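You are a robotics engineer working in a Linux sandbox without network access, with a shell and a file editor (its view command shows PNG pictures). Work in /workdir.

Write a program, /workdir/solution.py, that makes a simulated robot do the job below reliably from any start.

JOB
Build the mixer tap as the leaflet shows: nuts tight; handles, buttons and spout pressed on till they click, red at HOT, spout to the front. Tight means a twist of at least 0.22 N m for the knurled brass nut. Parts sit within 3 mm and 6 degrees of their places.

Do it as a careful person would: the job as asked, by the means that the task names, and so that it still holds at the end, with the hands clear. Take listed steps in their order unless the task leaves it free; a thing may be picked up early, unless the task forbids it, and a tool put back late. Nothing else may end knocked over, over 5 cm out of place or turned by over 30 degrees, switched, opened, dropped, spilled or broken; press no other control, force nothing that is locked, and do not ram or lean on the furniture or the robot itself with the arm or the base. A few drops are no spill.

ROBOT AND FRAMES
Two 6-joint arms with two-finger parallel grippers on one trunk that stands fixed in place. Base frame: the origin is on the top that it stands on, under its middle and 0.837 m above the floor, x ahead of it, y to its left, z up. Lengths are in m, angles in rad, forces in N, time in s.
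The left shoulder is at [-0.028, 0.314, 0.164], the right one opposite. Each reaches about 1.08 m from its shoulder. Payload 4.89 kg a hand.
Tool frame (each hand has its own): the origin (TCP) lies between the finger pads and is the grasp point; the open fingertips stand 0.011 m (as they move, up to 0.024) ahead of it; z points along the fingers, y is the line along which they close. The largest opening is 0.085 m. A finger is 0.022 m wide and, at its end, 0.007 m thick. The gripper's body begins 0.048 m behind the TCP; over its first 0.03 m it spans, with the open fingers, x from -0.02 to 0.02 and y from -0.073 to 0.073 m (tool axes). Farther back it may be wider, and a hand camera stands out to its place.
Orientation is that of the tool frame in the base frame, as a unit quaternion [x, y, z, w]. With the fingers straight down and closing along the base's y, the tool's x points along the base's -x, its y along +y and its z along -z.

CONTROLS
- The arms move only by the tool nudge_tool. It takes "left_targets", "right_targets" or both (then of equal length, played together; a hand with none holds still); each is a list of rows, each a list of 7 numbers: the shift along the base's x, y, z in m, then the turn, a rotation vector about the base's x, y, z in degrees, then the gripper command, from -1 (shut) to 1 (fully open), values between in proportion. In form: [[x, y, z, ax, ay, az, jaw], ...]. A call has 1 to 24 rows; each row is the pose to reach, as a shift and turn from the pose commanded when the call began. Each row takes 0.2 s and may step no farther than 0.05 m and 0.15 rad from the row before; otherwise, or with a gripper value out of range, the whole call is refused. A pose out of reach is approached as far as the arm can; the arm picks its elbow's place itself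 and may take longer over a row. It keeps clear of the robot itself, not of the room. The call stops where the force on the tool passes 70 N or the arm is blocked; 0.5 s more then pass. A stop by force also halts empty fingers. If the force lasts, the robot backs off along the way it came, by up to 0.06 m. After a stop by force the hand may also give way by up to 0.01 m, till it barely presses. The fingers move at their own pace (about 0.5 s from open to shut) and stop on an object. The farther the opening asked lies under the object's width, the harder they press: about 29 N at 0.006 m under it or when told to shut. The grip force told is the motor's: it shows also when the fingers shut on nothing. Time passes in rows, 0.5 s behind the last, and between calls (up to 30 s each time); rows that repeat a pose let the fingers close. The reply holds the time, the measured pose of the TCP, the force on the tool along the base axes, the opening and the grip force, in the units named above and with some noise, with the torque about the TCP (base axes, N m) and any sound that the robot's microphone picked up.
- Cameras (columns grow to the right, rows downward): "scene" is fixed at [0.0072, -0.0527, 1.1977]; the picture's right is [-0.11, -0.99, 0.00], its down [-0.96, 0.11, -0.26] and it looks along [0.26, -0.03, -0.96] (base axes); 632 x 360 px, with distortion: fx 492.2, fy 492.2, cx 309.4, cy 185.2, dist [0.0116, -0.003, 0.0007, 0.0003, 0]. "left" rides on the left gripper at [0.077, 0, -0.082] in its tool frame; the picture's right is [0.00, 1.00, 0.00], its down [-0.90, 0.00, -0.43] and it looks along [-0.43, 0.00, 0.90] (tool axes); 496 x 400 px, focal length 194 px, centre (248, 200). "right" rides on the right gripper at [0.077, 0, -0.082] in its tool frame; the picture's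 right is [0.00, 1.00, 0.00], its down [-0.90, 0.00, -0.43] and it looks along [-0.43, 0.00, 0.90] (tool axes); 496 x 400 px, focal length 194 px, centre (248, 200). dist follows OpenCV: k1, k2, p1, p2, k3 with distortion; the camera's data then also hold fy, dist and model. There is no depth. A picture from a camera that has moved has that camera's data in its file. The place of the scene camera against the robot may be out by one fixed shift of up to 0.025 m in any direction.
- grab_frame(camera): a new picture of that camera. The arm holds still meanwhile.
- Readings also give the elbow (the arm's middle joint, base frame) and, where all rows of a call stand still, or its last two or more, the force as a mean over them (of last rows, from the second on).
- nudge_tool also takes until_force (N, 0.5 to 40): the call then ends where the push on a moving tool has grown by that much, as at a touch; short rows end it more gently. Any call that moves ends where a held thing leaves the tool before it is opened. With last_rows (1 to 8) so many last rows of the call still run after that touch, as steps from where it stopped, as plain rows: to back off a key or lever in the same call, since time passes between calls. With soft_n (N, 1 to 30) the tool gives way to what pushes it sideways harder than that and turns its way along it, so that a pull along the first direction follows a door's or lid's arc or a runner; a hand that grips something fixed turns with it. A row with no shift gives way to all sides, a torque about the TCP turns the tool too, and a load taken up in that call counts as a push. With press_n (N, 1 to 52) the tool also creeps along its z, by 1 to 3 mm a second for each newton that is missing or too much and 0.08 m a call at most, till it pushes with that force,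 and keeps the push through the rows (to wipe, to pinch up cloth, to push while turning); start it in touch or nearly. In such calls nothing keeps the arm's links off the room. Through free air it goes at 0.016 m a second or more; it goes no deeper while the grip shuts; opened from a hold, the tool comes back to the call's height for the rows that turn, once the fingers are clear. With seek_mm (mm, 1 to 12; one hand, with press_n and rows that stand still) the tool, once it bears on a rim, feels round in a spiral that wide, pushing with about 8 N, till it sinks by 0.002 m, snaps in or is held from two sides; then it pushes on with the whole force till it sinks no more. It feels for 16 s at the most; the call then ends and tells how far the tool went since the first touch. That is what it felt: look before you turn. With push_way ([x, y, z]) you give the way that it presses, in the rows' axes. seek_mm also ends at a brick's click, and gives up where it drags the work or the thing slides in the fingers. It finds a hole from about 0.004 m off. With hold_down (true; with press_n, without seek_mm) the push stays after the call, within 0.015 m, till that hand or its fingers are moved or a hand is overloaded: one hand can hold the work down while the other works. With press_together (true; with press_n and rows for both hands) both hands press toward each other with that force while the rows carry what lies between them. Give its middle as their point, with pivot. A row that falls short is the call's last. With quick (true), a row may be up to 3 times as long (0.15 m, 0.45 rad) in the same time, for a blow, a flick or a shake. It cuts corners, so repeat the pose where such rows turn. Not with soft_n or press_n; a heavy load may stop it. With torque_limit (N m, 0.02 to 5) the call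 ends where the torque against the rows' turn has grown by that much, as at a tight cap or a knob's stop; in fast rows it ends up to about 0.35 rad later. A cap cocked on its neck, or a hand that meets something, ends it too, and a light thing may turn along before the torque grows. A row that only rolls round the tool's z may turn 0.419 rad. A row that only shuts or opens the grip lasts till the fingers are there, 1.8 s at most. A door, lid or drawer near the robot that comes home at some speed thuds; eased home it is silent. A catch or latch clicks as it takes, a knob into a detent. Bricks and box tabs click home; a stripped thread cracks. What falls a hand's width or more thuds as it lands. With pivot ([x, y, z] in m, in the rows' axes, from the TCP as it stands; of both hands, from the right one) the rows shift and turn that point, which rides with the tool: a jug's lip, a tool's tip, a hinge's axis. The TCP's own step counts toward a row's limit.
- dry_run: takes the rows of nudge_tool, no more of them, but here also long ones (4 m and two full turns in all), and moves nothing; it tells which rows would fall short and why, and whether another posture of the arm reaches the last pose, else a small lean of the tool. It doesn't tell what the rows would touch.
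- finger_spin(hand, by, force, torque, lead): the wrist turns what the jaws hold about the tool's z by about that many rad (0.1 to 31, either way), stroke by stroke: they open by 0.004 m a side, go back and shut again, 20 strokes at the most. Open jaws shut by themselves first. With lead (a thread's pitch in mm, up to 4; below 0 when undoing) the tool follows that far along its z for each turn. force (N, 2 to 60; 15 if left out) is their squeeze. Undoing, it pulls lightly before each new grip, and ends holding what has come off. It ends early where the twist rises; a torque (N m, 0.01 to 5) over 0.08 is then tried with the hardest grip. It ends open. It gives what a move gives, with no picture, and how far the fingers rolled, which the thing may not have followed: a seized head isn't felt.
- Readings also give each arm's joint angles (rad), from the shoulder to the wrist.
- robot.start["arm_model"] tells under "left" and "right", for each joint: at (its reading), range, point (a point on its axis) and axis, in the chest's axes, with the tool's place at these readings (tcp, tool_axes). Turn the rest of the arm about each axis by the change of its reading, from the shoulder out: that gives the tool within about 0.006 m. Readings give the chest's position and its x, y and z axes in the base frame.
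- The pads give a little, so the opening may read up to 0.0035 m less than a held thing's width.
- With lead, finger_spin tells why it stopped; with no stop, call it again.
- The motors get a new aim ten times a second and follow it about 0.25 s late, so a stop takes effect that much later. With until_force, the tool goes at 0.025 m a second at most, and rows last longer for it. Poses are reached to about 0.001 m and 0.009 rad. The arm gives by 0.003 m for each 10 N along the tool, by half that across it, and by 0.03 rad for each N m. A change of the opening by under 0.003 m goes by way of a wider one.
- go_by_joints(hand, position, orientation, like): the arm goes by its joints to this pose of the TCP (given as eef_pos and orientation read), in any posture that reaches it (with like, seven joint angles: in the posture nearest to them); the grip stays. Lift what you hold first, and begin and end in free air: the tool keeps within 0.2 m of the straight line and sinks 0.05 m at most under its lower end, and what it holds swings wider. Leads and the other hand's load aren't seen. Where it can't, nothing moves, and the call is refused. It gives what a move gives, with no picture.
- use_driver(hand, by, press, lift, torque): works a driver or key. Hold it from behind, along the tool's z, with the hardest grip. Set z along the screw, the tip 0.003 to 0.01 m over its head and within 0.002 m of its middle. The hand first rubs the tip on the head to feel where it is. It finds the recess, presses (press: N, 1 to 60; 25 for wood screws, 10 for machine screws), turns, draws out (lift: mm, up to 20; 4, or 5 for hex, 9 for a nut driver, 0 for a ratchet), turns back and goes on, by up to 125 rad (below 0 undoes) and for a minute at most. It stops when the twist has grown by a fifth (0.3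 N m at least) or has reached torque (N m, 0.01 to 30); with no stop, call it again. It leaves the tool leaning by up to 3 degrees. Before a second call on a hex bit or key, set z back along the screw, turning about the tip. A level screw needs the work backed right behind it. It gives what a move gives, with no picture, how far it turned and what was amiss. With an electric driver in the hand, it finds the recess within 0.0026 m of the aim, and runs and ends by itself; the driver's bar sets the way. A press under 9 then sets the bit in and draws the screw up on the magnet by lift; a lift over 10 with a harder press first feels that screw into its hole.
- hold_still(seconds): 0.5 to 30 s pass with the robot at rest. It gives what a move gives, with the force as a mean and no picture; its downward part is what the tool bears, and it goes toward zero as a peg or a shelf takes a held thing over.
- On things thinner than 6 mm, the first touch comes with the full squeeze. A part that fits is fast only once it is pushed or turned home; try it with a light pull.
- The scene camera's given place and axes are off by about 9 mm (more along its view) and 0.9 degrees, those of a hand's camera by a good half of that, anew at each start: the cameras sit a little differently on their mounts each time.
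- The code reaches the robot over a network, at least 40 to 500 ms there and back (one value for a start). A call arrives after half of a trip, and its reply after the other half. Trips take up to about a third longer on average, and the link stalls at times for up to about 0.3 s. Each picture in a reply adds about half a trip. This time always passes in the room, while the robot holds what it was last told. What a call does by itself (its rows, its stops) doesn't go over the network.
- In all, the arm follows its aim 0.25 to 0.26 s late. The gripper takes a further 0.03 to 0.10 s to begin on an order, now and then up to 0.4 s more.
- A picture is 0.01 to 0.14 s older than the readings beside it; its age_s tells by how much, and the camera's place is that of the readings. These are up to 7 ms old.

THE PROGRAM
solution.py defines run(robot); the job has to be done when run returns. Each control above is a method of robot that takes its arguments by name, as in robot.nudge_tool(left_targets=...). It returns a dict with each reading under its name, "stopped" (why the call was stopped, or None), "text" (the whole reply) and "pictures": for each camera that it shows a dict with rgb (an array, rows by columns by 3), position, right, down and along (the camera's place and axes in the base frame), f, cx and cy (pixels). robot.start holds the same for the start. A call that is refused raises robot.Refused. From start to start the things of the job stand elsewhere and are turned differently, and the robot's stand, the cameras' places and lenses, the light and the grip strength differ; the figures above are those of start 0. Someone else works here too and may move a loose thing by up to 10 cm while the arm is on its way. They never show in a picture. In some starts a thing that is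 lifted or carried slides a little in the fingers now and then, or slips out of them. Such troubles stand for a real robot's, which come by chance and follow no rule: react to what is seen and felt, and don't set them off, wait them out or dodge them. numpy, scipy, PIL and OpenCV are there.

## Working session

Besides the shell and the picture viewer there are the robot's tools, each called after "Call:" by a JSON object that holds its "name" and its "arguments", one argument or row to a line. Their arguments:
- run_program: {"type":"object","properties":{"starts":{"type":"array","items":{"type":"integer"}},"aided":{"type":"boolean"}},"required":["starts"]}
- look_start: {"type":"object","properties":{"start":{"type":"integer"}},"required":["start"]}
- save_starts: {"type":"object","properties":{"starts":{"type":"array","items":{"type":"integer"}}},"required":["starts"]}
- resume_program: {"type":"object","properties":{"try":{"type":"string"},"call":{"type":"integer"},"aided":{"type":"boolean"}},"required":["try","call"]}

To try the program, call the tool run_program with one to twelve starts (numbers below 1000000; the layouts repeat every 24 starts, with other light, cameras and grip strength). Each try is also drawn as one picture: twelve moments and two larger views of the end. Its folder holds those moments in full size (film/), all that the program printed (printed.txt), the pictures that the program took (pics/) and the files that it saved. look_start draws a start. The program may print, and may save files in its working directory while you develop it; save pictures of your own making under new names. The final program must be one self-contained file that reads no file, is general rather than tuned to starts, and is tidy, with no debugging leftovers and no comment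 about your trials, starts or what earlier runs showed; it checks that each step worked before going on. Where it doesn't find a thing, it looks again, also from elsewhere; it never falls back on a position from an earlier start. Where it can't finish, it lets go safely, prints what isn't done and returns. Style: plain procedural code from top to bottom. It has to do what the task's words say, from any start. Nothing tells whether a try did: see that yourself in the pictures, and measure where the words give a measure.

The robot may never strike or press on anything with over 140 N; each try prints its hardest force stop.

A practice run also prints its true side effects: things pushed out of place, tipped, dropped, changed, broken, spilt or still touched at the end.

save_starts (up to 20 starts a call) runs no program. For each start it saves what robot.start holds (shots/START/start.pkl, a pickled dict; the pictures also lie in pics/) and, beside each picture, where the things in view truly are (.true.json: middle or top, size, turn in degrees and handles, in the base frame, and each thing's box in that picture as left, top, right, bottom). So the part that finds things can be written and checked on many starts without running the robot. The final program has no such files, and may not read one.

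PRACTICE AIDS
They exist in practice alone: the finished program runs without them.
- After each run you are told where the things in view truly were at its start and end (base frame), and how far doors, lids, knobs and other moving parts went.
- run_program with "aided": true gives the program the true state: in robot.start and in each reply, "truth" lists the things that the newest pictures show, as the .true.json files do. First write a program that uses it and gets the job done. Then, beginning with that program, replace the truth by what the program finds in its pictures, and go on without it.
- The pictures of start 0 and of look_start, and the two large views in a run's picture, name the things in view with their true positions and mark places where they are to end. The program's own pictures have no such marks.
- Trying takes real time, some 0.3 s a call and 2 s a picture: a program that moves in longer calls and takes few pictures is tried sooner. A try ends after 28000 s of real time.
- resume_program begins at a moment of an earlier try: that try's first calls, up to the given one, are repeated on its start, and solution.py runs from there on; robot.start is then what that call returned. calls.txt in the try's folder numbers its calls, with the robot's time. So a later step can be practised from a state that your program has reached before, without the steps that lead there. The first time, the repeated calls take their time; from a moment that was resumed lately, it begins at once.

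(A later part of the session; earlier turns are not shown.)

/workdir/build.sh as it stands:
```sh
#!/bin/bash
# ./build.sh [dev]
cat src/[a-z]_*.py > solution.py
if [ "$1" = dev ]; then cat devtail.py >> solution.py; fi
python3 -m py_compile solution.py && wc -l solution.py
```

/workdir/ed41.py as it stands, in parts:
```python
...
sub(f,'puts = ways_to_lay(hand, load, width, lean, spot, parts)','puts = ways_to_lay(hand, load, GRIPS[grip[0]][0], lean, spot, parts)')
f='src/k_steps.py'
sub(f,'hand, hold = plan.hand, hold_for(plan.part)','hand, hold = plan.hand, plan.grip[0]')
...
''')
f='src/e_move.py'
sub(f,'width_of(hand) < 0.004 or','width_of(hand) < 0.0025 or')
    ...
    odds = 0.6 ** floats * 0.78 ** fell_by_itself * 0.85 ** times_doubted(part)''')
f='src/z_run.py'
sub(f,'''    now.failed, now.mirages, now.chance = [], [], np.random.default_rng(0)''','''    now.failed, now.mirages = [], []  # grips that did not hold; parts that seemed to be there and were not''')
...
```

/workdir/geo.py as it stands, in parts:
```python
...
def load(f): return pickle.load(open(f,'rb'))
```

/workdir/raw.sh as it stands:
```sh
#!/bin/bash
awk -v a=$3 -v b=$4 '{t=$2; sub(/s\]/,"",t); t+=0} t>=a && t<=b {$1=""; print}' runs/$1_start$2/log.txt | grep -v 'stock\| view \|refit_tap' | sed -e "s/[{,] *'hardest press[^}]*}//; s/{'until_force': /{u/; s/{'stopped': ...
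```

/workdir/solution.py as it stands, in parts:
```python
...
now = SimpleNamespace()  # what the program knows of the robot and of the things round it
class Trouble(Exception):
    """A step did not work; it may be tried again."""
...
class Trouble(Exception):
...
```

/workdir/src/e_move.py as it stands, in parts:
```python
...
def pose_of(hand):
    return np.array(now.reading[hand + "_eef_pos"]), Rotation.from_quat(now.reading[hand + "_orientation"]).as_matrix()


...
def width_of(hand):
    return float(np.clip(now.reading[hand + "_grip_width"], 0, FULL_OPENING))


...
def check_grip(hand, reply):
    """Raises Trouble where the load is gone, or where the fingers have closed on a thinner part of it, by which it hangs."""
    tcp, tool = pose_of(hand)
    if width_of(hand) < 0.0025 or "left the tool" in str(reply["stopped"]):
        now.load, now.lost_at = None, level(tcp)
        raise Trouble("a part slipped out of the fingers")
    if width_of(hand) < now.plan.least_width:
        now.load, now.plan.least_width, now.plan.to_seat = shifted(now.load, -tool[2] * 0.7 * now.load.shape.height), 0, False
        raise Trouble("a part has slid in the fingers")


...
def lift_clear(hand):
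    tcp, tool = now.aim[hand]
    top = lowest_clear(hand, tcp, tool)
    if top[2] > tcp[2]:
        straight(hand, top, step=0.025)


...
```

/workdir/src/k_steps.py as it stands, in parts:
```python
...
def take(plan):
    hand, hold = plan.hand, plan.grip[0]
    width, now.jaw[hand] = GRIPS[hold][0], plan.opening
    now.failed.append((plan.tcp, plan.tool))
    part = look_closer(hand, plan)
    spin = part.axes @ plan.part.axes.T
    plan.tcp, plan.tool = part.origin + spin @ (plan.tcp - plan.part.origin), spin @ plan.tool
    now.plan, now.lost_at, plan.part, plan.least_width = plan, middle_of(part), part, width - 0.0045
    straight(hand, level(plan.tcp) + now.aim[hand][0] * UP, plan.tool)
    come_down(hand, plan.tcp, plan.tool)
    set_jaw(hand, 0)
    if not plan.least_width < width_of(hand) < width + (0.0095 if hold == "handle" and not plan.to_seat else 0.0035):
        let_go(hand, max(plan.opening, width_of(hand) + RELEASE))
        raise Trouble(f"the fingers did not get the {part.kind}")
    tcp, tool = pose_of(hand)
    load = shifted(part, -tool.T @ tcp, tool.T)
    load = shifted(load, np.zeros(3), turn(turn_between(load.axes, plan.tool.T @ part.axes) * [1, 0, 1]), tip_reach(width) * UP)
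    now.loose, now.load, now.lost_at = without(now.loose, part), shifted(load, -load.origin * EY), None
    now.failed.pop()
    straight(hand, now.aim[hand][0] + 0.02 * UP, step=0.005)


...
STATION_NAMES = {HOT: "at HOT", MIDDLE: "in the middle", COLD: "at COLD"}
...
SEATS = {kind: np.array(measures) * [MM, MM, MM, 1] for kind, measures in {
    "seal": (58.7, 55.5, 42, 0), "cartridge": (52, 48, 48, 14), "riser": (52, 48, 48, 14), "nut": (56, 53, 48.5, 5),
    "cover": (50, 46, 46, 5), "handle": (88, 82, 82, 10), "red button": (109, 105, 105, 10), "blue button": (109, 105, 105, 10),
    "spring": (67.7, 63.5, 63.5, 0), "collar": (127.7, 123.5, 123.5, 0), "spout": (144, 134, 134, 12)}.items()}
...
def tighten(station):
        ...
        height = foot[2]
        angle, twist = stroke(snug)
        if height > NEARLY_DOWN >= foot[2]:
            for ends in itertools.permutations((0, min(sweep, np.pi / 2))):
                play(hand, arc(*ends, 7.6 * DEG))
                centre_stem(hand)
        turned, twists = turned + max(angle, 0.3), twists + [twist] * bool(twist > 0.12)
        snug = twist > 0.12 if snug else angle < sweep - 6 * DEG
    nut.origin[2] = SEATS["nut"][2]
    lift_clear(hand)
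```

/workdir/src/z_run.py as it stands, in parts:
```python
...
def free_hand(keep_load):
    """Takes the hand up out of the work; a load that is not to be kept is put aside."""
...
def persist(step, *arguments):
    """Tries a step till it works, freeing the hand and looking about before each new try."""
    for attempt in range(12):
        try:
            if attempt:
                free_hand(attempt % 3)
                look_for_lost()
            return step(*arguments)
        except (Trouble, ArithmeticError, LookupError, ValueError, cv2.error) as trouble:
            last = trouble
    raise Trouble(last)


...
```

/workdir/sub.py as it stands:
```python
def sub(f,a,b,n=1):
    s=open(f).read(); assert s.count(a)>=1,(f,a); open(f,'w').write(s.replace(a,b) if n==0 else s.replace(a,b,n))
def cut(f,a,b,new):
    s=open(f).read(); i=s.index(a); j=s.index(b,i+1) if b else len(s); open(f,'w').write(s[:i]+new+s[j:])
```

```bash
cd /workdir && f(){ ./raw.sh 041 $1 $2 $3 200 | grep -v "colour\|   view" | cut -c1-190; }; f 855 1375 1402 | tail -12; echo ...; f 855 1402 1500 | grep "plan\|closer\|load\|guide\|{p\|nearest" | head -14; f 855 1600 1640 | grep "load\|guide\|{p\|SHIFT"; echo 861; f 861 55 72; f 861 125 138;  f 861 360 387 | grep "plan\|closer\|load\|guide\|foot\|SHIFT"
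```

```text
1378s] R 24 [420.7 -754.7 299.5] F [-0.2 -0.4 0.2] w 0.0531
1384s] R 24 [-426. -676.2 334.3] F [-0.3 0.3 1.1] w 0.0531
1392s] L 24 [279.8 -352.6 215.2] F [0.5 -0.4 -0.1] w 0.0582
1394s] L 5 [186.4 -475.3 109.9] F [-0.4 -0.7 0.1] w 0.0582
1395s] closer [-0.2 -0.1 0. ] TRUTH-est [-0.1 0.1 0. ] tilt 0 yaw 131.0
1397s] L 1 [187.5 -475. 108.6] F [-0.9 -0.2 -0.2] w 0.0582
1400s] L 18 {u5} [187. -475.7 87.3] F [-0.6 -0.1 -0.3] w 0.0577 {'left hand out of reach approached as far as the arm can': "row 7 (row 7: the arm would meet the robot's body; short by 0.006
1400s] TROUBLE something is in the way of the hand
1400s] L 1 [186.1 -476.3 102.5] F [0.0 0.7 -0.3] w 0.058
1400s] LOOK ROUND [186.1 -477.1 17. ]
...
1432s] nearest (('cover' 186 -477 17 0) 'TRUTH-est [-0.1 0.4 0. ] tilt 0 yaw 131.0')
1432s] plan cover R lean 35 [7. 0.] open 58 tilt 0 [186. -477.4 0. ] world 35 35 seat
1438s] closer [2.6 -1.4 0. ] TRUTH-est [-2.7 1.7 0. ] tilt 0 yaw 131.0
1450s] load [11.6 0. 26.9] [-0.5726 -0. -0.8198] w 43.5
1468s] refit_load False [0. 0. 0.] turn [0. 0. 0.] TRUTH-est [-0.7 2.9 0.1] tilt 1 yaw 91.0
1468s] guide 0.70 socket top-socket [0. 0. 0.]
1489s] R 6 {p5.0} [276.4 -210.5 98.6] F [-1.5 -0.1 4.0] w 0.0435 foot [0.1 0. 69.9]
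1494s] R 6 {p5.0} [276.4 -210.7 98.5] F [-0.9 -1.0 3.3] w 0.0435 foot [0.1 -0.2 69.8]
1500s] R 6 {p5.0} [276.5 -209.3 98.3] F [-0.7 -0.4 4.4] w 0.0435 foot [0.1 1. 69.6]
1601s] R 6 {p5.0} [275.5 -211.7 97.6] F [1.2 -0.6 3.5] w 0.0435 foot [-0.8 -1.2 68.9]
1607s] R 6 {p5.0} [280.3 -208.7 97.2] F [0.2 0.5 3.6] w 0.0435 foot [4. 1.8 68.5]
1612s] R 6 {p5.0} [274.1 -208.5 96.6] F [-3.1 -0.7 7.4] w 0.0435 foot [-2.1 2.1 67.9]
1617s] R 6 {p5.0} [276.6 -212.7 97.2] F [1.2 -0.7 3.5] w 0.0435 foot [0.3 -2.2 68.5]
1622s] R 6 {p5.0} [277.6 -207.6 96.5] F [-1.0 0.4 4.0] w 0.0435 foot [1.3 2.9 67.8]
1628s] SHIFTED [1.9 -0. -4. ] [0. 17.3 -0. ]
1632s] SHIFTED [2. -0. -4.] [0. 17.5 0. ]
1632s] refit_load True [2. -0. -4.] turn [0. 17.5 0. ] TRUTH-est [-0.7 1.6 -0.6] tilt 15 yaw 91.0
861
58s] R 21 [56.3 -869.7 312.9] F [-0.1 0.0 -0.3] w 0.0851
62s] R 14 [-423.5 -676.4 338.3] F [0.2 0.6 -0.1] w 0.0851
64s] . hold_ R 0 {'seconds': 1.0} [-423.5 -676.4 338.3] F [0.2 0.3 -0.3] w 0.0851
64s] TROUBLE the R arm was held up on its way
65s] R 1 [-424.6 -676.3 344.6] F [0.9 0.3 0.2] w 0.0851
69s] L 15 [431.1 29.6 231.2] F [0.2 0.5 0.0] w 0.0853
125s] L 2 [247.4 -354.5 44.1] F [-0.6 -0.3 0.2] w 0.032
126s] L 2 [247.4 -354.5 44. ] F [-0.4 0.1 -0.1] w 0.032
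128s] L 2 [248.5 -354.8 43.8] F [-0.1 -0.4 -0.4] w 0.032
129s] L 2 [248.4 -354.9 43.9] F [0.2 0.2 -0.4] w 0.032
130s] L 2 [248.6 -355.8 51.9] F [-2.0 1.4 14.5] w 0.003
132s] . hold_ R 0 {'seconds': 1.0} [-424.6 -676.3 344.7] F [-0.4 -0.8 0.0] w 0.0851
134s] L 2 [249. -355.9 52.9] F [-0.4 -0.6 -0.7] w 0.0318
136s] L 3 [246.9 -353.4 101.8] F [-0.7 -0.7 0.2] w 0.0318
137s] . hold_ R 0 {'seconds': 1.0} [-424.6 -676.3 344.6] F [-0.6 -0.4 0.4] w 0.0851
137s] TROUBLE the fingers did not get the seal
138s] L 1 [246.7 -354.3 108.8] F [0.4 -0.3 -0.4] w 0.0318
138s] LOOK ROUND [247.8 -355. 22. ]
362s] closer [0.6 1.8 0. ] TRUTH-est [0.2 -0.6 0. ] tilt 0 yaw -90.0
372s] load [-0.2 0. 80.1] [0.0016 -0. -1. ] w 15.7
378s] SHIFTED [-24.9 -0. 7. ] [-0. -24.2 0. ]
381s] SHIFTED [-40.1 0. -17.6] [-0. -40.3 0. ]
381s] refit_load False [0. 0. 0.] turn [0. 0. 0.] TRUTH-est [0.5 -11. -22.4] tilt 19 yaw -83.0
381s] guide 0.71 socket top-socket [0.9 0.4 0. ] sealshows True
385s] L 4 {u5} [357.2 -36.2 152.6] F [0.0 0.0 0.0] w 0.0159 foot [0.3 0.1 72.5] TOUCH4
```

```bash
cd /workdir && cat src/b_robot.py src/f_cam.py src/g_fit.py
```

```text
# ---------------------------------------------------------------- the robot's build

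SIDE = {"left": -1, "right": 1}
UPPER_ARM, FOREARM, WRIST_OUT, WRIST_ACROSS, HAND_LENGTH = 0.425, 0.392, 0.1, 0.134, 0.242
JOINT_LOW, JOINT_HIGH = np.array([[-2.94, -1.6, 0.35, -1.1, 0.35, -3.0], [2.94, 1.9, 2.73, 4.7, 2.8, 3.0]])
FULL_OPENING = 0.085
PAD_HALF_WIDTH = 0.011


def other(hand):
    return HANDS[hand == "left"]


def arm_base(hand):
    return np.array([0.06, -0.42 * SIDE[hand], 0.164])


def arm_chain(hand, joints):
    """The places of an arm's joints, from its foot to the TCP, and the tool's axes."""
    side, (swing, shoulder, elbow, wrist, bend, roll) = SIDE[hand], np.moveaxis(joints, -1, 0)[..., None]
    ahead = heading(side * swing[..., 0])
    across = side * np.cross(UP, ahead)
    slope = shoulder + elbow - wrist
    out, below = np.cos(slope) * ahead - np.sin(slope) * UP, -np.sin(slope) * ahead - np.cos(slope) * UP
    z = np.sin(bend) * below + np.cos(bend) * across
    x = -np.cos(roll) * out - side * np.sin(roll) * np.cross(z, out)
    links = [arm_base(hand) + 0 * ahead, 0.138 * across, UPPER_ARM * (np.sin(shoulder) * ahead + np.cos(shoulder) * UP),
             -0.131 * across, FOREARM * (np.sin(shoulder + elbow) * ahead + np.cos(shoulder + elbow) * UP),
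             0.127 * across, WRIST_OUT * out, HAND_LENGTH * z]
    return np.cumsum(np.stack(links, -2), -2), np.stack([x, np.cross(z, x), z], -1)


def tool_pose(hand, joints):
    chain, tool = arm_chain(hand, joints)
    return chain[..., -1, :], tool


def joints_for(hand, tcp, tool):
    """Joint angles, elbow up, for these tool poses; not a number where the arm can't take the pose."""
    side, z = SIDE[hand], tool[..., 2]
    wrist = tcp - HAND_LENGTH * z - arm_base(hand)
    with np.errstate(invalid="ignore"):
        swing = wrap(bearing(wrist) - side * np.arcsin(WRIST_ACROSS / length(level(wrist))))
        ahead = heading(swing)
        across = side * np.cross(UP, ahead)
        below = unit(z - dot(z, across)[..., None] * across)
        out = side * np.cross(below, across)
        reach = wrist - WRIST_OUT * out
        far, high = dot(reach, ahead), reach[..., 2]
        elbow = np.arccos((far ** 2 + high ** 2 - UPPER_ARM ** 2 - FOREARM ** 2) / (2 * UPPER_ARM * FOREARM))
    shoulder = np.arctan2(far, high) - np.arctan2(FOREARM * np.sin(elbow), UPPER_ARM + FOREARM * np.cos(elbow))
    slope = np.arctan2(-out[..., 2], dot(out, ahead))
    roll = np.arctan2(-side * dot(tool[..., 0], np.cross(z, out)), -dot(tool[..., 0], out))
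    joints = np.stack([side * swing, shoulder, elbow, wrap(shoulder + elbow - slope - 1.8) + 1.8,
                       np.arctan2(dot(z, below), dot(z, across)), roll + 0 * swing], -1)
    return np.where(((joints > JOINT_LOW) & (joints < JOINT_HIGH)).all(-1, keepdims=True), joints, np.nan)


def tip_reach(width):
    """How far the fingertips stand ahead of the TCP at this opening."""
    return 0.024 - 0.0565 + np.sqrt(0.0565 ** 2 - (width / 2 - 0.0065) ** 2)


def hand_boxes(width):
    """Low and high corners, in the tool frame, of boxes round the hand's +y half: six of the gripper, three behind."""
    half, tip = width / 2 / MM, tip_reach(width) / MM
    boxes = np.array([(-11, 11, half, half + 7, tip - 38, tip), (-10, 10, half + 7, half + 13, tip - 42, tip - 6),
                      (-14, 14, half, half + 22, tip - 52, tip - 39), (-18, 18, half * 0.8, half + 33, tip - 66, tip - 46),
                      (-19, 19, half * 0.4, min(half + 45, 73), -95, tip - 66), (-20, 20, 0, 30, -100, -49),
                      (-58, -32, 0, 18, -122, -79), (60, 102, 0, 17, -117, -80), (36, 70, 0, 8, -122, -99)]) * MM
    return boxes[:, 0::2], boxes[:, 1::2]


def hand_corners(width):
    low, high = hand_boxes(width)
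    corners = np.concatenate([low + (high - low) * pick for pick in itertools.product((0, 0.5, 1), (0, 1), (0, 1))])
    return np.concatenate([corners, corners * [1, -1, 1]])


# Balls along the arm: the link of the chain, how far along it, the radius.
ARM_BALLS = np.array([(link, along, radius) for link, first, last, count, radius in
                      [(0, 0, 1.15, 4, 0.064), (1, 0.12, 1, 9, 0.058), (2, -0.15, 1, 3, 0.06), (3, 0.12, 1, 9, 0.046),
                       (4, -0.1, 1.1, 4, 0.046), (5, -0.2, 1.1, 4, 0.046), (6, -0.05, 0.52, 6, 0.042)]
                      for along in np.linspace(first, last, count)])
INNER_ARM, WRIST = ARM_BALLS[:, 0] < 2, ARM_BALLS[:, 0] > 3


def arm_balls(chain):
    link = ARM_BALLS[:, 0].astype(int)
    return chain[..., link, :] + ARM_BALLS[:, 1:2] * (chain[..., link + 1, :] - chain[..., link, :])


def with_radius(points, radius):
    return np.concatenate([points, np.broadcast_to(radius, points.shape[:-1])[..., None]], -1)


def trunk_balls():
    """The arms' feet and the camera's pole between them, as rows of x, y, z and radius."""
    feet = [(*arm_base(hand)[:2], z, r) for hand in HANDS for z, r in ((0, 0.088), (0.035, 0.086), (0.07, 0.08), (0.115, 0.078))]
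    pole = [(0.02, 0, z, 0.072) for z in (0.01, 0.05, 0.09)] + [(-0.025, 0, z, 0.02) for z in np.arange(0.15, 0.7, 0.025)]
    return np.array(feet + pole)


def gap_to_boxes(points, low, high):
    """Distances from points (..., 3) to boxes; below zero inside."""
    beyond = np.maximum(low - points[..., None, :], points[..., None, :] - high)
    return length(np.maximum(beyond, 0)) + np.minimum(beyond.max(-1), 0)


def hand_gap(tcp, tool, width, balls):
    """For each tool pose, the least distance from the hand's boxes to the balls (x, y, z, radius)."""
    local = np.einsum("nmi,nij->nmj", balls[..., :3] - tcp[:, None], tool)
    local[..., 1] = abs(local[..., 1])
    pose, ball = np.nonzero(length(local - [0.02, 0, -0.055]) - balls[..., 3] < 0.135)
    low, high = hand_boxes(width)
    gaps = np.full(len(tcp), 0.03)
    radii = np.broadcast_to(balls[..., 3], local.shape[:2])[pose, ball]
    np.minimum.at(gaps, pose, gap_to_boxes(local[pose, ball], low, high).min(-1, initial=1) - radii)
    return gaps


def ball_gap(centres, radii, balls):
    """For each set of centres (n, m, 3), the least distance from its balls to the other balls."""
    if not len(balls):
        return np.ones(len(centres))
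    gaps = (cdist(centres.reshape(-1, 3), balls[:, :3]) - balls[:, 3]).min(1)
    return (gaps.reshape(centres.shape[:2]) - radii).min(1)


def robot_gap(hand, joints, width, other_joints):
    """For each posture, the room to spare between the arm and itself, the trunk and the other arm."""
    chain, tool = arm_chain(hand, joints)
    balls, radii = arm_balls(chain), ARM_BALLS[:, 2]
    other_chain, other_tool = arm_chain(other(hand), other_joints)
    other_hand = other_chain[-1] + hand_corners(FULL_OPENING)[::2] @ other_tool.T
    fixed = np.vstack([trunk_balls(), with_radius(arm_balls(other_chain), radii + 0.016), with_radius(other_hand, 0.03)])
    folded = length(balls[:, WRIST, None] - balls[:, None, INNER_ARM]) - radii[WRIST, None] - radii[INNER_ARM] - 0.02
    outer = ARM_BALLS[:, 0] > 1
    return np.min([ball_gap(balls[:, outer], radii[outer], fixed), folded.min((1, 2)), hand_gap(chain[:, -1], tool, width, fixed) - 0.01,
                   hand_gap(chain[:, -1], tool, width, with_radius(balls, radii + 0.022)[:, ~WRIST])], 0)


# ---------------------------------------------------------------- pictures

CAMERA_PLACE, CAMERA_AXES = np.array([0.077, 0, -0.082]), turn(EY * -25.5 * DEG) @ turn(UP * np.pi / 2)
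# The edges that show on a finger, in mm from the middle of its pad's tip.
FINGER_EDGES = [[(-11, 0.1, -12), (-11, 0.1, -34)], [(11, 1.55, -8), (11, 1.55, -32)], [(8, 0.8, 0.35), (8, 5, 0.35)]]


def make_view(hand, picture, tcp, tool, width, robot_balls):
    """A hand camera's picture with its colour planes, their slopes and the hand's pose."""
    logs = cv2.GaussianBlur(np.log(picture["rgb"].astype(np.float32) + 10), (0, 0), 0.6)
    red, green, blue = cv2.split(logs)
    planes = cv2.merge([(red + green + blue) / 3, 1.5 * (red - green), 1.5 * (green - blue)])
    place, axes = tcp + tool @ CAMERA_PLACE, tool @ CAMERA_AXES
    return SimpleNamespace(planes=planes, du=cv2.Sobel(planes, -1, 1, 0, scale=1 / 8), dv=cv2.Sobel(planes, -1, 0, 1, scale=1 / 8),
                           f=picture["f"], centre=np.array([picture["cx"], picture["cy"]]) - 0.5, given=(place, axes),
                           place=place, axes=axes, tcp=tcp, tool=tool, width=width, robot=robot_balls, hand=hand,
                           held=[], cells=None, edges=None)


def correct_view(view, mount):
    place, axes = view.given
    view.place, view.axes = place + axes @ mount[:3] * MM, axes @ turn(mount[3:] * DEG)
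    return view


def project(view, points):
    local = (points - view.place) @ view.axes
    return view.centre + view.f * local[..., :2] / np.maximum(local[..., 2:], 0.01)


def rays(view, pixels):
    flat = (pixels - view.centre) / view.f
    return np.concatenate([flat, np.ones_like(flat[..., :1])], -1) @ view.axes.T


def sample(image, pixels):
    grid = pixels.reshape(-1, pixels.shape[-2], 2).astype(np.float32)
    values = cv2.remap(image, grid, None, cv2.INTER_LINEAR, borderMode=cv2.BORDER_REPLICATE)
    return values.reshape(pixels.shape[:-1] + image.shape[2:])


def in_sight(view, points, margin=MM):
    """Which points lie in the picture and are not hidden by the robot."""
    pixels = project(view, points)
    clear = ((pixels > 2) & (pixels < np.array(view.planes.shape[1::-1]) - 3)).all(-1)
    eye, way = (view.place - view.tcp) @ view.tool, (points - view.place) @ view.tool + 1e-9
    low, high = (corners[:6] for corners in hand_boxes(view.width))
    for mirror in ([1, 1, 1], [1, -1, 1]):
        a, b = (((corners * mirror - eye) / way[..., None, :]) for corners in (low - margin, high + margin))
        enter, leave = np.minimum(a, b).max(-1), np.maximum(a, b).min(-1)
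        clear &= ~((enter < leave) & (enter < 1) & (leave > 0)).any(-1)
    centres, radii = view.robot[:, :3] - view.place, view.robot[:, 3]
    passing = unit(points - view.place) @ centres.T
    hit = (dot(centres, centres) - passing ** 2 < radii ** 2) & (passing > 0) & (passing < length(points - view.place)[..., None])
    return clear & ~hit.any(-1)


def keypoints(view):
    grey = view.planes[..., 0]
    grey = np.clip(128 + 170 * (grey - cv2.GaussianBlur(grey, (0, 0), 12)), 0, 255).astype(np.uint8)
    points, marks = cv2.SIFT_create(2000, contrastThreshold=0.02, enable_precise_upscale=True).detectAndCompute(grey, None)
    pixels = np.array([p.pt for p in points])
    keep = in_sight(view, view.place + rays(view, pixels), 0.006)
    flat = np.column_stack([(pixels - view.centre) / view.f, np.ones(len(pixels))])
    return flat[keep], np.sqrt(marks / marks.sum(1, keepdims=True))[keep]


def finger_edges(views, mount):
    """Points on the edges of the open fingers as the first view has them, the pixels where they show, and the edges' normals."""
    view, width = correct_view(views[0], mount), np.mean([view.width for view in views])
    lines = [(spread(line, 2) * MM + [0, width / 2, tip_reach(width)]) * [1, side, 1] for line in FINGER_EDGES for side in (1, -1)]
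    lines = [view.tcp + line @ view.tool.T for line in lines]
    normals = np.vstack([unit(np.gradient(project(view, line), axis=0))[:, ::-1] * [1, -1] for line in lines])
    points, offsets = np.vstack(lines), np.arange(-3, 3.1, 0.25)
    grey = np.exp(np.median([view.planes[..., 0] for view in views], 0))
    across = project(view, points)[:, None] + normals[:, None] * offsets[:, None]
    weights = (sample(grey, across + normals[:, None] / 2) - sample(grey, across - normals[:, None] / 2)) ** 4 + 1e-9
    return points, project(view, points) + normals * (weights @ offsets / weights.sum(1))[:, None], normals


def calibrate(views):
    """How a hand camera really sits (mm, degrees), by the room and the open fingers; and the points matched."""
    found = [keypoints(view) for view in views]
    pairs = [(i, j, found[i][0][a.queryIdx], found[j][0][a.trainIdx])
             for i, j in itertools.combinations(range(len(views)), 2)
             for a, b in cv2.BFMatcher().knnMatch(found[i][1], found[j][1], k=2) if a.distance < 0.8 * b.distance]
    first, second, flat_a, flat_b = (np.array(column) for column in zip(*pairs))
    places, axes = (np.array([view.given[k] for view in views]) for k in (0, 1))

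    def meet(mount):
        """How far (px) the two rays of each match miss each other, where they meet, how far off, and px per m of depth."""
        eyes, looks = places + axes @ mount[:3] * MM, axes @ turn(mount[3:] * DEG)
        a, b = np.einsum("nij,nj->ni", looks[first], flat_a), np.einsum("nij,nj->ni", looks[second], flat_b)
        base, normal = eyes[second] - eyes[first], np.cross(a, b)
        s, t = (dot(np.cross(base, way), normal) / dot(normal, normal) for way in (b, a))
        points, scale = (eyes[first] + a * s[:, None] + eyes[second] + b * t[:, None]) / 2, views[0].f / np.hypot(s, t)
        return dot(base, unit(normal)) * scale, points, np.minimum(s, t), length(normal) * scale

    def misfit(mount, good, on_top):
        gaps, points, _, parallax = meet(mount)
        return np.concatenate([gaps[good], 0.7 * (points[:, 2] * parallax)[on_top], mount[:3] * 0.02, mount[3:] * 0.1,
                               2 * dot(project(correct_view(views[0], mount), on_fingers) - shown, normals)])

    mount, on_fingers, shown, normals = np.zeros(6), np.zeros((0, 3)), np.zeros((0, 2)), np.zeros((0, 2))
    for gate, soft in ((15, 4), (4, 1), (1.5, 0.3), (1.5, 0.5), (1, 0.3)):
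        gaps, points, depth, parallax = meet(mount)
        good = (abs(gaps) < gate) & (depth > 0.07) & (depth < 0.7) & (points[:, 2] > -0.03)
        on_top = good & (points[:, 0] < 0.13) & (abs(points[:, 2]) < 0.004) & (gate < 2)
        mount = least_squares(misfit, mount, loss="cauchy", f_scale=soft, args=(good, on_top)).x
        if gate < 2:
            on_fingers, shown, normals = finger_edges(views, mount)
    gaps, points, depth, parallax = meet(mount)
    return mount, points[good & (abs(gaps) < 0.5) & (parallax > 120)]


def take_view(hand):
    call("hold_still", seconds=0.5)
    picture = call("grab_frame", camera=hand)["pictures"][hand]
    arms = [with_radius(arm_balls(arm_chain(side, joints_of(side))[0]), ARM_BALLS[:, 2] - 0.004) for side in (hand, other(hand))]
    robot_balls = np.vstack([arms[0][~WRIST], arms[1], trunk_balls()[:11] - [0, 0, 0, 0.016]])
    view = correct_view(make_view(hand, picture, *pose_of(hand), width_of(hand), robot_balls), now.mount[hand])
    view.held = [held_part(hand)] if now.load else []
    return view


# ---------------------------------------------------------------- fitting outlines to pictures

def hidden_by(part, points, eye):
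    """Which points the part hides from the eye."""
    way, size = unit(eye - points), part.shape.size
    passing = dot(middle_of(part) - points, way)
    near = (length(points + way * passing[:, None] - middle_of(part)) < size) & (passing > -size)
    hidden = np.zeros(len(points), bool)
    if near.any() and part.kind != "tray":
        steps = np.maximum(passing[near, None] + np.arange(-size, size, 0.001 + size / 40), 0.0015)
        march = points[near, None] + way[near, None] * steps[..., None]
        hidden[near] = inside(part.shape, (march - part.origin) @ part.axes, 0.6 * MM).any(1)
    return hidden


def edge_lines(view, part):
    """The lines in space along which a part may show an edge in this view."""
    lines = []
    for piece in part.shape.pieces:
        points = part.origin + (piece[:, None, :1] * ring(1, 0) + piece[:, None, 1:] * UP).reshape(-1, 3) @ part.axes.T
        hull = cv2.convexHull(project(view, points).astype(np.float32), returnPoints=False)[:, 0]
        lines.append(points[[*hull, hull[0]]])
    lines += [part.origin + np.vstack([loop, loop[:1]]) @ part.axes.T for loop in part.shape.loops]
    for a, b, radius in part.shape.rods:
        a, b = part.origin + part.axes @ a, part.origin + part.axes @ b
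        sight = unit((a + b) / 2 - view.place)
        if length(b - a) < MM:
            lines.append(a + ring(radius, 0, 24)[[*range(24), 0]] @ frame_about(sight).T)
        else:
            lines += [np.array([a, b]) + side * radius * unit(np.cross(sight, b - a)) for side in (1, -1)]
    return lines


def outline(view, parts, others=(), rough=False):
    """Points on the edges that the parts show in this view, with the edges' normals in the picture; if rough, also some hidden ones."""
    points, steps = [], []
    for line in (line for part in parts for line in edge_lines(view, part)):
        way = np.concatenate([[0], np.cumsum(length(np.diff(project(view, line), axis=0)))])
        at = np.linspace(0, way[-1], int(np.clip(way[-1] / 2.5, min(len(line), 8), 90)) + 1)
        even = np.column_stack([np.interp(at, way, column) for column in line.T])
        points.append((even[1:] + even[:-1]) / 2)
        steps.append(np.diff(even, axis=0))
    points, steps = np.vstack(points), np.vstack(steps)
    keep = np.ones(len(points), bool) if rough else in_sight(view, points)
    for part in [] if rough and parts[0].shape.rods else [*parts, *others]:
        keep[keep] = ~hidden_by(part, points[keep], view.place)
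    along = unit(project(view, points + steps / 2) - project(view, points - steps / 2))
    return points[keep], along[keep, ::-1] * [1, -1]


def edge_evidence(views, parts, others, pivot, reach):
    """How clearly an edge shows at each offset (px) from each outline point, and how a shift or turn moves the point."""
    offsets = np.arange(-reach, reach + 0.1, 0.5)
    others = [part for part in others if length(middle_of(part) - pivot) < parts[0].shape.size + part.shape.size + 0.06]
    profiles, slopes = [np.zeros((0, len(offsets)))], [np.zeros((0, 6))]
    for view in views:
        points, normals = outline(view, parts, [*others, *view.held])
        if len(points):
            pixels = project(view, points)
            across = pixels[:, None] + normals[:, None] * offsets[:, None]
            du, dv, nu, nv = sample(view.du, across), sample(view.dv, across), normals[:, :1, None], normals[:, 1:, None]
            profiles.append(np.maximum(length(du * nu + dv * nv) - 1.5 * length(dv * nu - du * nv), 0))
            shift = np.column_stack([dot(project(view, points + way * 1e-4) - pixels, normals) * 1e4 for way in np.eye(3)])
            slopes.append(np.column_stack([shift, np.cross(points - pivot, shift)]))
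    return offsets, np.vstack(profiles), np.vstack(slopes)


def slide(views, parts, ways, reach, others=()):
    """The parts, shifted along the ways by up to the reach to where their outlines lie best on edges."""
    pivot = middle_of(parts[0])
    scale = views[0].f / min(length(view.place - pivot) for view in views)
    steps = np.linspace(-reach, reach, 2 * int(np.clip(reach * scale * 1.3, 2, 14 if len(ways) < 3 else 6)) + 1)
    shifts = np.array(list(itertools.product(steps, repeat=len(ways)))) @ np.array(ways)
    offsets, profiles, slopes = edge_evidence(views, parts, others, pivot, np.ceil(1.7 * reach * scale) + 2)
    if len(profiles) < 12:
        return parts
    index = np.clip(np.rint((shifts @ slopes[:, :3].T - offsets[0]) * 2).astype(int), 0, len(offsets) - 1)
    scores = (profiles / (profiles + 0.05))[np.arange(len(profiles)), index].mean(1)
    return [shifted(part, shifts[scores.argmax()]) for part in parts]


def fit(views, parts, ways, hinges=(), others=(), blurs=(1.5, 1.0, 0.7), about=None):
    """The parts, moved as one along the ways and about the hinges till their outlines lie on edges, and how well they do."""
    freedoms = np.array([[*way * MM, 0, 0, 0] for way in ways] + [[0, 0, 0, *hinge * 0.03] for hinge in hinges]).reshape(-1, 6)
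    for blur in blurs:
        pivot = middle_of(parts[0]) if about is None else about
        offsets, profiles, slopes = edge_evidence(views, parts, others, pivot, np.ceil(3 * blur) + 1)
        if len(profiles) < 12:
            return parts, 0.0
        slopes, amount = slopes @ freedoms.T, np.zeros(len(freedoms))
        weights = (profiles / (profiles.max(1, keepdims=True) + 0.03)) ** 2
        for _ in range(12):
            pull = weights * np.exp(-0.5 * ((offsets - (slopes @ amount)[:, None]) / blur) ** 2)
            amount = np.linalg.solve(slopes.T @ (slopes * pull.sum(1)[:, None]) + 0.02 * np.eye(len(amount)), slopes.T @ (pull @ offsets))
        twist = amount @ freedoms
        parts = [shifted(part, twist[:3], turn(twist[3:]), pivot) for part in parts]
    clarity = (profiles * (abs(offsets - (slopes @ amount)[:, None]) <= 0.75)).max(1)
    return parts, (clarity / (clarity + 0.05)).mean()
```

```bash
cd /workdir && sed -n 1,178p src/h_find.py; sed -n 196,234p src/h_find.py
```

```text
# ---------------------------------------------------------------- finding things

# Poses of each hand for looking over the whole top: x, y, z, yaw and lean (degrees).
LOOKOUTS = {"right": [(0.31, -0.54, 0.21, -170, 0), (0.37, -0.43, 0.22, -100, 0), (0.48, -0.38, 0.22, -45, -5), (0.47, -0.54, 0.22, 15, -10),
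                      (0.36, -0.53, 0.22, 70, -10), (0.42, -0.26, 0.22, 0, 0), (0.43, -0.12, 0.23, 45, 10), (0.33, -0.04, 0.21, 100, -15),
                      (0.27, -0.12, 0.2, 170, 25), (0.3, -0.28, 0.21, 160, 0)],
            "left": [(0.28, 0.06, 0.21, 30, -15), (0.43, 0.03, 0.23, -20, 10), (0.4, -0.16, 0.22, -60, 0), (0.26, -0.3, 0.2, -90, 10),
                     (0.27, -0.2, 0.2, -160, 0), (0.25, 0.02, 0.2, -175, 25), (0.32, -0.05, 0.21, -110, -15)]}


CELLS = np.array([[(x, y, 0.0) for y in np.arange(-0.72, 0.27, 0.003)] for x in np.arange(-0.07, 0.68, 0.003)])

# Colours against the counter's (brightness, red over green, green over blue) and how far they stray.
BRASS, CHROME = ((-0.7, 0.35, 1.35), (0.9, 0.25, 0.5)), ((-0.4, -0.05, -0.05), (0.9, 0.3, 0.45))
COLOURS = {"seal": ((-0.6, 1.13, 0.33), (0.9, 0.25, 0.25)), "red button": ((-0.6, 1.8, -0.05), (0.9, 0.35, 0.25)),
           "blue button": ((-0.4, -0.72, -1.15), (0.9, 0.28, 0.3)), "nut": BRASS, "cartridge": BRASS,
           "collar": ((-1.3, -0.03, -0.08), (0.6, 0.2, 0.3)), "tray": ((-0.5, -0.37, -0.58), (0.7, 0.15, 0.2)),
           "plate": ((-0.75, -0.08, -0.15), (0.5, 0.12, 0.15)), "red dot": ((-0.5, 1.5, 0), (0.8, 0.45, 0.3))}

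# How each kind of part may rest, likeliest first: its tilt and the step between the headings to try (degrees).
RESTS = {"seal": [(0, 360), (90, 36)], "red button": [(0, 360), (180, 360), (90, 30)], "blue button": [(0, 360), (180, 360), (90, 30)],
         "nut": [(0, 360), (25, 45), (180, 360), (90, 30)], "cartridge": [(0, 360), (101.5, 15), (77.5, 15)],
         "collar": [(0, 360), (25, 45), (90, 36)], "riser": [(0, 360), (93, 8)], "spout": [(0, 10), (92, 10), (-92, 10)],
         "handle": [(0, 52), (49.5, 15), (153, 15)], "spring": [(0, 360), (90, 24)], "cover": [(0, 360), (20, 45), (180, 360), (105, 30)]}
HOLE_SHADE = 0.32
ON_PEDESTALS, REVERSIBLE = ("seal", "red button", "blue button"), ("seal", "collar", "spring")
LEAST_LIKENESS = {"seal": (0.6, 0.4), "red button": (0.6, 0.3), "blue button": (0.5, 0.25), "nut": (0.58, 0.3), "cartridge": (0.45, 0.35),
                  "collar": (0.55, 0.25), "riser": (0.46, 0.35), "spout": (0.45, 0.5), "handle": (0.39, 0.6), "spring": (0.44, 0.65),
                  "cover": (0.42, 0.7)}  # of a part's edges and of its colour


def look_over(hand):
    """Views of the whole top; each later round takes them from a little elsewhere."""
    views = []
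    for lookout in LOOKOUTS[hand]:
        *tcp, yaw, lean = lookout + now.chance.uniform(-1, 1, 5) * [0.02, 0.02, 0.015, 20, 5] * bool(now.tint)
        views += views_from(hand, np.array(tcp), pointing(yaw * DEG, lean * DEG))
    return views


def likeness(view, colours, kind):
    mean, stray = np.float32(COLOURS.get(kind, CHROME))
    return np.exp(-0.5 * (((colours - now.tint[view.hand] - mean) / stray) ** 2).sum(-1))


def worth(view, points):
    """How much a view tells about these places."""
    return in_sight(view, points, 0.003) * np.clip(1 - (length(points - view.place) / 0.6) ** 2, 0, 1)


def cell_worth(view):
    if view.cells is None:
        view.cells = cv2.resize(worth(view, CELLS[::4, ::4] + 0.015 * UP), CELLS.shape[1::-1])
    return view.cells


def best_views(views, place, count=6):
    worths = [worth(view, place[None])[0] for view in views]
    return [views[k] for k in np.argsort(worths)[::-1][:count] if worths[k] > 0]


def counter_tint(views):
    return np.median(np.vstack([sample(view.planes, project(view, CELLS))[(cell_worth(view) > 0.5) & (abs(CELLS[..., 0] - 0.28) < 0.22)]
                                for view in views]), 0)


def colour_map(views, kind, height):
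    """For each cell, how much of this colour the views see at that height over it."""
    total = sum(cell_worth(view) * likeness(view, sample(view.planes, project(view, CELLS + height * UP)), kind) for view in views)
    return total / (sum(cell_worth(view) for view in views) + 0.15)


def at_cells(image, points):
    return sample(image.astype(np.float32), (points[..., 1::-1] - CELLS[0, 0, 1::-1]) / 0.003)


def peaks(image, count, apart=0.02):
    rows, columns = np.nonzero((image == maximum_filter(image, int(apart / 0.003) * 2 + 1)) & (image > 0))
    order = np.argsort(-image[rows, columns])[:count]
    return list(zip(rows[order], columns[order]))


def find_leaflet(points):
    """The block behind the leaflet's face, from the points matched on it."""
    face = points[(points[:, 0] > 0.42) & (points[:, 2] > 0.012)]
    feet = face[:, 0] - face[:, 2] * np.tan(LEAFLET_LEAN)
    if len(face) < 20:
        return now.leaflet
    foot = feet[(abs(feet[:, None] - feet) < 0.003).sum(1).argmax()]
    low, high = np.percentile(face[abs(feet - foot) < 0.004, 1], [1, 99])
    return leaflet_block(np.array([foot, (low + high) / 2, 0]), 2 * LEAFLET_WIDTH - min(high - low + 0.03, LEAFLET_WIDTH))


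def find_tray(views):
    blue = cv2.morphologyEx(np.uint8(colour_map(views, "tray", 0.01) > 0.35), cv2.MORPH_OPEN, np.ones((3, 3)))
    count, labels, sizes, _ = cv2.connectedComponentsWithStats(blue)
    if count < 2:
        raise Trouble("the tray is not to be seen")
    centre, (wide, long), angle = cv2.minAreaRect(np.float32(CELLS[labels == 1 + sizes[1:, 4].argmax()][:, :2]))
    tray = thing("tray", [*centre, 0], turn(UP * wrap((angle + 90 * (wide > long)) * DEG, np.pi)))
    (tray,), score = fit(views, [tray], [EX, EY], [UP], blurs=(4, 2, 1))
    if score < 0.3:
        raise Trouble("the tray is not to be seen")
    return tray


def body_at(centre, axes):
    return [thing("plate", centre, axes)] + [thing("socket", centre + axes[:, 0] * k * SOCKET_SPACING, axes) for k in (-1, 0, 1)]


def find_body(views):
    """The plate, its x from HOT to COLD, and the three sockets; found by the plate's dark face and its two dots."""
    red, blue, dark = (colour_map(views, kind, 0.013) for kind in ("red dot", "blue button", "plate"))
    face = np.array([(x, y, 0) for x in np.linspace(-0.11, 0.11, 12) for y in (-0.05, 0.046)])
    spins = turn(np.arange(0, 360, 1.5)[:, None] * DEG * UP)
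    guesses = []
    for cell in peaks(cv2.GaussianBlur(red, (0, 0), 1.5), 40):
        centres = CELLS[cell] - spins @ RED_DOT
        scores = at_cells(dark, carried(centres, spins, face)).mean(1) * at_cells(blue, carried(centres, spins, ring(0.004, 0, 5) + BLUE_DOT)).mean(1)
        guesses.append((scores.max() * min(red[cell], 0.15), centres[scores.argmax()], spins[scores.argmax()]))
    score, centre, axes = max(guesses, key=lambda guess: guess[0], default=(0, None, None))
    if score > 0.002:
        body, score = fit(best_views(views, centre, 8), body_at(centre, axes), [EX, EY], [UP], blurs=(3, 1.5, 1, 0.7))
    if score < 0.3:
        raise Trouble("the mixer body is not to be seen")
    return body


def on_slab(slab, points):
    return (abs((points - slab.origin) @ slab.axes)[..., :2] < slab.shape.slab[:2]).all(-1)


def ground_height(points):
    return np.maximum(*(on_slab(slab, points) * slab.shape.slab[2] for slab in (now.tray, now.tap[0])))


def support_height(kind, points):
    """The height at which a part of this kind stands at these places."""
    pedestals = now.tray.origin + PEDESTALS * MM @ now.tray.axes.T
    raised = (length(level(points[..., None, :] - pedestals)).min(-1) < 0.012) & (kind in ON_PEDESTALS)
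    return np.where(raised, pedestals[0, 2], ground_height(points))


def edge_maps(view):
    """For twelve directions, how much clearer than usual thereabouts an edge lies at or beside each pixel."""
    if view.edges is None:
        uu, uv, vv = dot(view.du, view.du), dot(view.du, view.dv), dot(view.dv, view.dv)
        maps = []
        for c, s, _ in np.float32(ring(1, 0, 24)[:12]):
            across = np.maximum(c * c * uu + 2 * c * s * uv + s * s * vv, 0)
            edge = np.maximum(np.sqrt(across) - 1.5 * np.sqrt(np.maximum(uu + vv - across, 0)), 0)
            maps.append(cv2.dilate(edge / (edge + 0.05), np.ones((3, 3))))
        view.edges = np.int8(100 * (np.array(maps) - 0.6 * cv2.GaussianBlur(np.mean(maps, 0), (0, 0), 4)))
    return view.edges


def edge_map(views, part, where, heights):
    """For the cells where it may be, how well the part's outline lies on edges with its middle over the cell."""
    total, weight = np.zeros(where.shape), np.full(where.shape, 0.3)
    rows, columns = np.nonzero(where)
    tiles = rows // 40 * 100 + columns // 40
    for tile in np.unique(tiles):
        cells = rows[tiles == tile], columns[tiles == tile]
        places = CELLS[cells] + heights[cells][:, None] * UP
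        centre = places.mean(0)
        for view in sorted(views, key=lambda view: -cell_worth(view)[cells].mean())[:5]:
            points, normals = outline(view, [shifted(part, centre - level(middle_of(part)))], rough=True)
            pick = np.linspace(0, len(points) - 1, min(len(points), 48)).astype(int)
            local = np.float32((points[pick] - centre) @ view.axes) + np.float32((places - view.place) @ view.axes)[:, None]
            u, v = (np.rint(view.centre[k] + view.f * local[..., k] / np.maximum(local[..., 2], 0.01)).astype(int) for k in (0, 1))
            maps, bins = edge_maps(view), np.rint(bearing(normals[pick]) / np.pi * 12).astype(int) % 12
            total[cells] += cell_worth(view)[cells] * maps[bins, np.clip(v, 0, maps.shape[1] - 1), np.clip(u, 0, maps.shape[2] - 1)].mean(1)
            weight[cells] += cell_worth(view)[cells]
    return total / weight / 100




def is_lying(part):
    return tilt_of(part.axes) > 35 * DEG


def rests_upended(part):
    return (180, 360) in RESTS[part.kind]


def shows_hole(views, button):
    """Whether the hole in a button's foot shows on its top, darker than the rim; None where glare would hide it."""
    top, plain = middle_of(button) + 0.005 * UP, False
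    for view in views:
        if in_sight(view, top + ring(0.007, 0, 6)).all():
            middle, rim = sample(view.planes, project(view, top + np.array([ring(0.0025, 0, 12), ring(0.0064, 0, 12)]))).mean(1)
            if rim[0] - middle[0] > HOLE_SHADE:
                return True
            plain |= likeness(view, rim, button.kind) > 0.12
    return False if plain else None


def right_way_up(views, part, others, blurs):
    """A part that lies flat, fitted the way up that the views speak for, and how well it fits."""
    hinges = [UP] * (not is_round(part))
    fits = [fit(views, [guess], [EX, EY], hinges, others, blurs) for guess in [part] + [upended(part)] * rests_upended(part)]
    if part.shape is BUTTON:
        other_way = shows_hole(views, fits[0][0][0]) == (part.axes[2, 2] > 0)
    else:
        other_way = fits[-1][1] > fits[0][1] + 0.022
    (part,), score = fits[-1 if other_way else 0]
    return part, score


def measure(views, part, others, blurs=(2, 1.5, 1, 0.7)):
    """A loose part's pose by the views and how well that fits them; at rest on its support where that fits as well."""
    spins, choices = [] if is_round(part) else [part.axes[:, 2]], []
    if 45 * DEG < tilt_of(part.axes) < 160 * DEG:
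        (part,), score = fit(views, [part], [EX, EY], [UP], others, (3, *blurs))
```

```bash
cd /workdir && python3 - <<'E'
from sub import *
f='src/z_run.py'
sub(f,'''            if attempt:
                free_hand(attempt % 3)''','''            if attempt:
                print(f"Trying again, as {last}.")
                free_hand(attempt % 3)''')
sub(f,'''    for attempt in range(12):
        try:''','''    last = None
    for attempt in range(12):
        try:''')
f='src/k_steps.py'
sub(f,'''    nut.origin[2] = SEATS["nut"][2]
    lift_clear(hand)''','''    print(f"The nut {STATION_NAMES[station]} is tight at {max(twists):.2f} N m.")
    nut.origin[2] = SEATS["nut"][2]
    lift_clear(hand)''')
f='src/e_move.py'
sub(f,'''    tcp, tool = pose_of(hand)
    if width_of(hand) < 0.0025''','''    (tcp, tool), kind = pose_of(hand), now.load.kind
    if width_of(hand) < 0.0025''')
sub(f,'Trouble("a part slipped out of the fingers")','Trouble(f"the {kind} slipped out of the fingers")')
sub(f,'Trouble("a part has slid in the fingers")','Trouble(f"the {kind} has slid in the fingers")')
E
./build.sh dev; (python3 flow.py "[1,3]" & python3 flow.py "[5,10]"; wait) 2>&1 | tail -22; ./build.sh; python3 -m pyflakes solution.py 2>&1 | head; tail -45 solution.py; grep -n "^$" solution.py | awk -F: 'p+1==$1{c++} p+1!=$1{c=0} c>=2{print "3 blank at",$1} {p=$1}'; grep -n -B3 "^# -----" solution.py | cut -c1-60 | head -30; rm -rf old/src_042; cp -r src old/src_042
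```

```text
2245 solution.py
The nut at HOT is tight at 0.30 N m.
The nut at COLD is tight at 0.30 N m.
The nut in the middle is tight at 0.30 N m.
The tap is built.
5 6 sim 1428 calls 784 cpu 47 18 [] 
The nut at HOT is tight at 0.30 N m.
The nut at COLD is tight at 0.30 N m.
The nut in the middle is tight at 0.30 N m.
The tap is built.
1 7 sim 1353 calls 761 cpu 65 18 [] 
The nut at HOT is tight at 0.30 N m.
The nut at COLD is tight at 0.30 N m.
The nut in the middle is tight at 0.30 N m.
The tap is built.
10 15 sim 1529 calls 836 cpu 54 18 [] 
The nut at HOT is tight at 0.30 N m.
The nut at COLD is tight at 0.30 N m.
The nut in the middle is tight at 0.30 N m.
The tap is built.
3 2 sim 1349 calls 743 cpu 52 18 [] 
2118 solution.py
python3.13: No module named pyflakes
    raise Trouble(last)


def do_step(kind, station):
    if not fitted(kind, station) and missing(kind) and not now.load:
        look_on_station(kind, station)
    if not fitted(kind, station):
        fit_part(kind, station)
    press_sprung_parts()
    check_seated(kind, station)
    if kind == "nut":
        tighten(station)
        check_seated(kind, station)


def clear_hands():
    free_hand(False)
    park(now.busy)


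def finish():
    """Takes the hands away, and makes sure that nothing was heard to spring loose meanwhile."""
    press_sprung_parts()
    clear_hands()
    if now.clicks < sum(kind in CLICKING for kind, _ in STEPS):
        raise Trouble("a part has sprung loose")


def run(robot):
    begin(robot)
    to_do = list(STEPS)
    try:
        persist(survey)
        while to_do:
            persist(do_step, *to_do[0])
            to_do.pop(0)
        persist(finish)
        print("The tap is built.")
        return
    except Trouble as trouble:
        print(f"Stopped, as {trouble}. Not done:", ", ".join(f"{kind} {STATION_NAMES[station]}" for kind, station in to_do))
    try:
        persist(clear_hands)
    except Trouble as trouble:
        print(f"The hands are not clear, as {trouble}.")
86-    return np.vstack(legs + [corners[-1:]])
87-
88-
89:# -------------------------------------------------------
--
228-                   hand_gap(chain[:, -1], tool, width, w
229-
230-
231:# ------------------------------------------------------
--
319-    return found
320-
321-
322:# ------------------------------------------------------
--
395-    return np.minimum(gaps + [lowest - travel_floor()], 
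396-
397-
398:# ------------------------------------------------------
--
640-        travel(hand, goal)
641-
642-
643:# ------------------------------------------------------
--
765-    return view
766-
767-
768:# ------------------------------------------------------
--
```

```bash
cd /workdir && python3 - <<'E'
from sub import *
f='src/z_run.py'
sub(f,'''        print(f"Stopped, as {trouble}. Not done:", ", ".join(f"{kind} {STATION_NAMES[station]}" for kind, station in to_do))''','''        undone = [f"{kind} {STATION_NAMES[station]}" for kind, station in to_do] + ["the last check"]
        print(f"Stopped, as {trouble}. Not done: {', '.join(undone)}.")''')
E
./build.sh; cp src/z_run.py old/src_042/; cp solution.py old/solution_042.py; python3 - <<'E'
import ast,re,builtins
s=open('solution.py').read(); t=ast.parse(s)
names=[n.name for n in t.body if isinstance(n,(ast.FunctionDef,ast.ClassDef))]+[x.id for n in t.body if isinstance(n,ast.Assign) for tt in n.targets for x in ast.walk(tt) if isinstance(x,ast.Name)]
print('unused',[n for n in names if len(re.findall(r'\b'+n+r'\b',s))<2])
stored={x.id for x in ast.walk(t) if isinstance(x,ast.Name) and isinstance(x.ctx,ast.Store)}|{a.arg for a in ast.walk(t) if isinstance(a,ast.arg)}|{n.name for n in ast.walk(t) if isinstance(n,(ast.FunctionDef,ast.ClassDef,ast.ExceptHandler))}|{(a.asname or a.name) for n in t.body if isinstance(n,(ast.Import,ast.ImportFrom)) for a in n.names}
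print('undefined',{x.id for x in ast.walk(t) if isinstance(x,ast.Name)}-stored-set(dir(builtins)))
E
```

```text
2119 solution.py
unused ['run']
undefined set()
```

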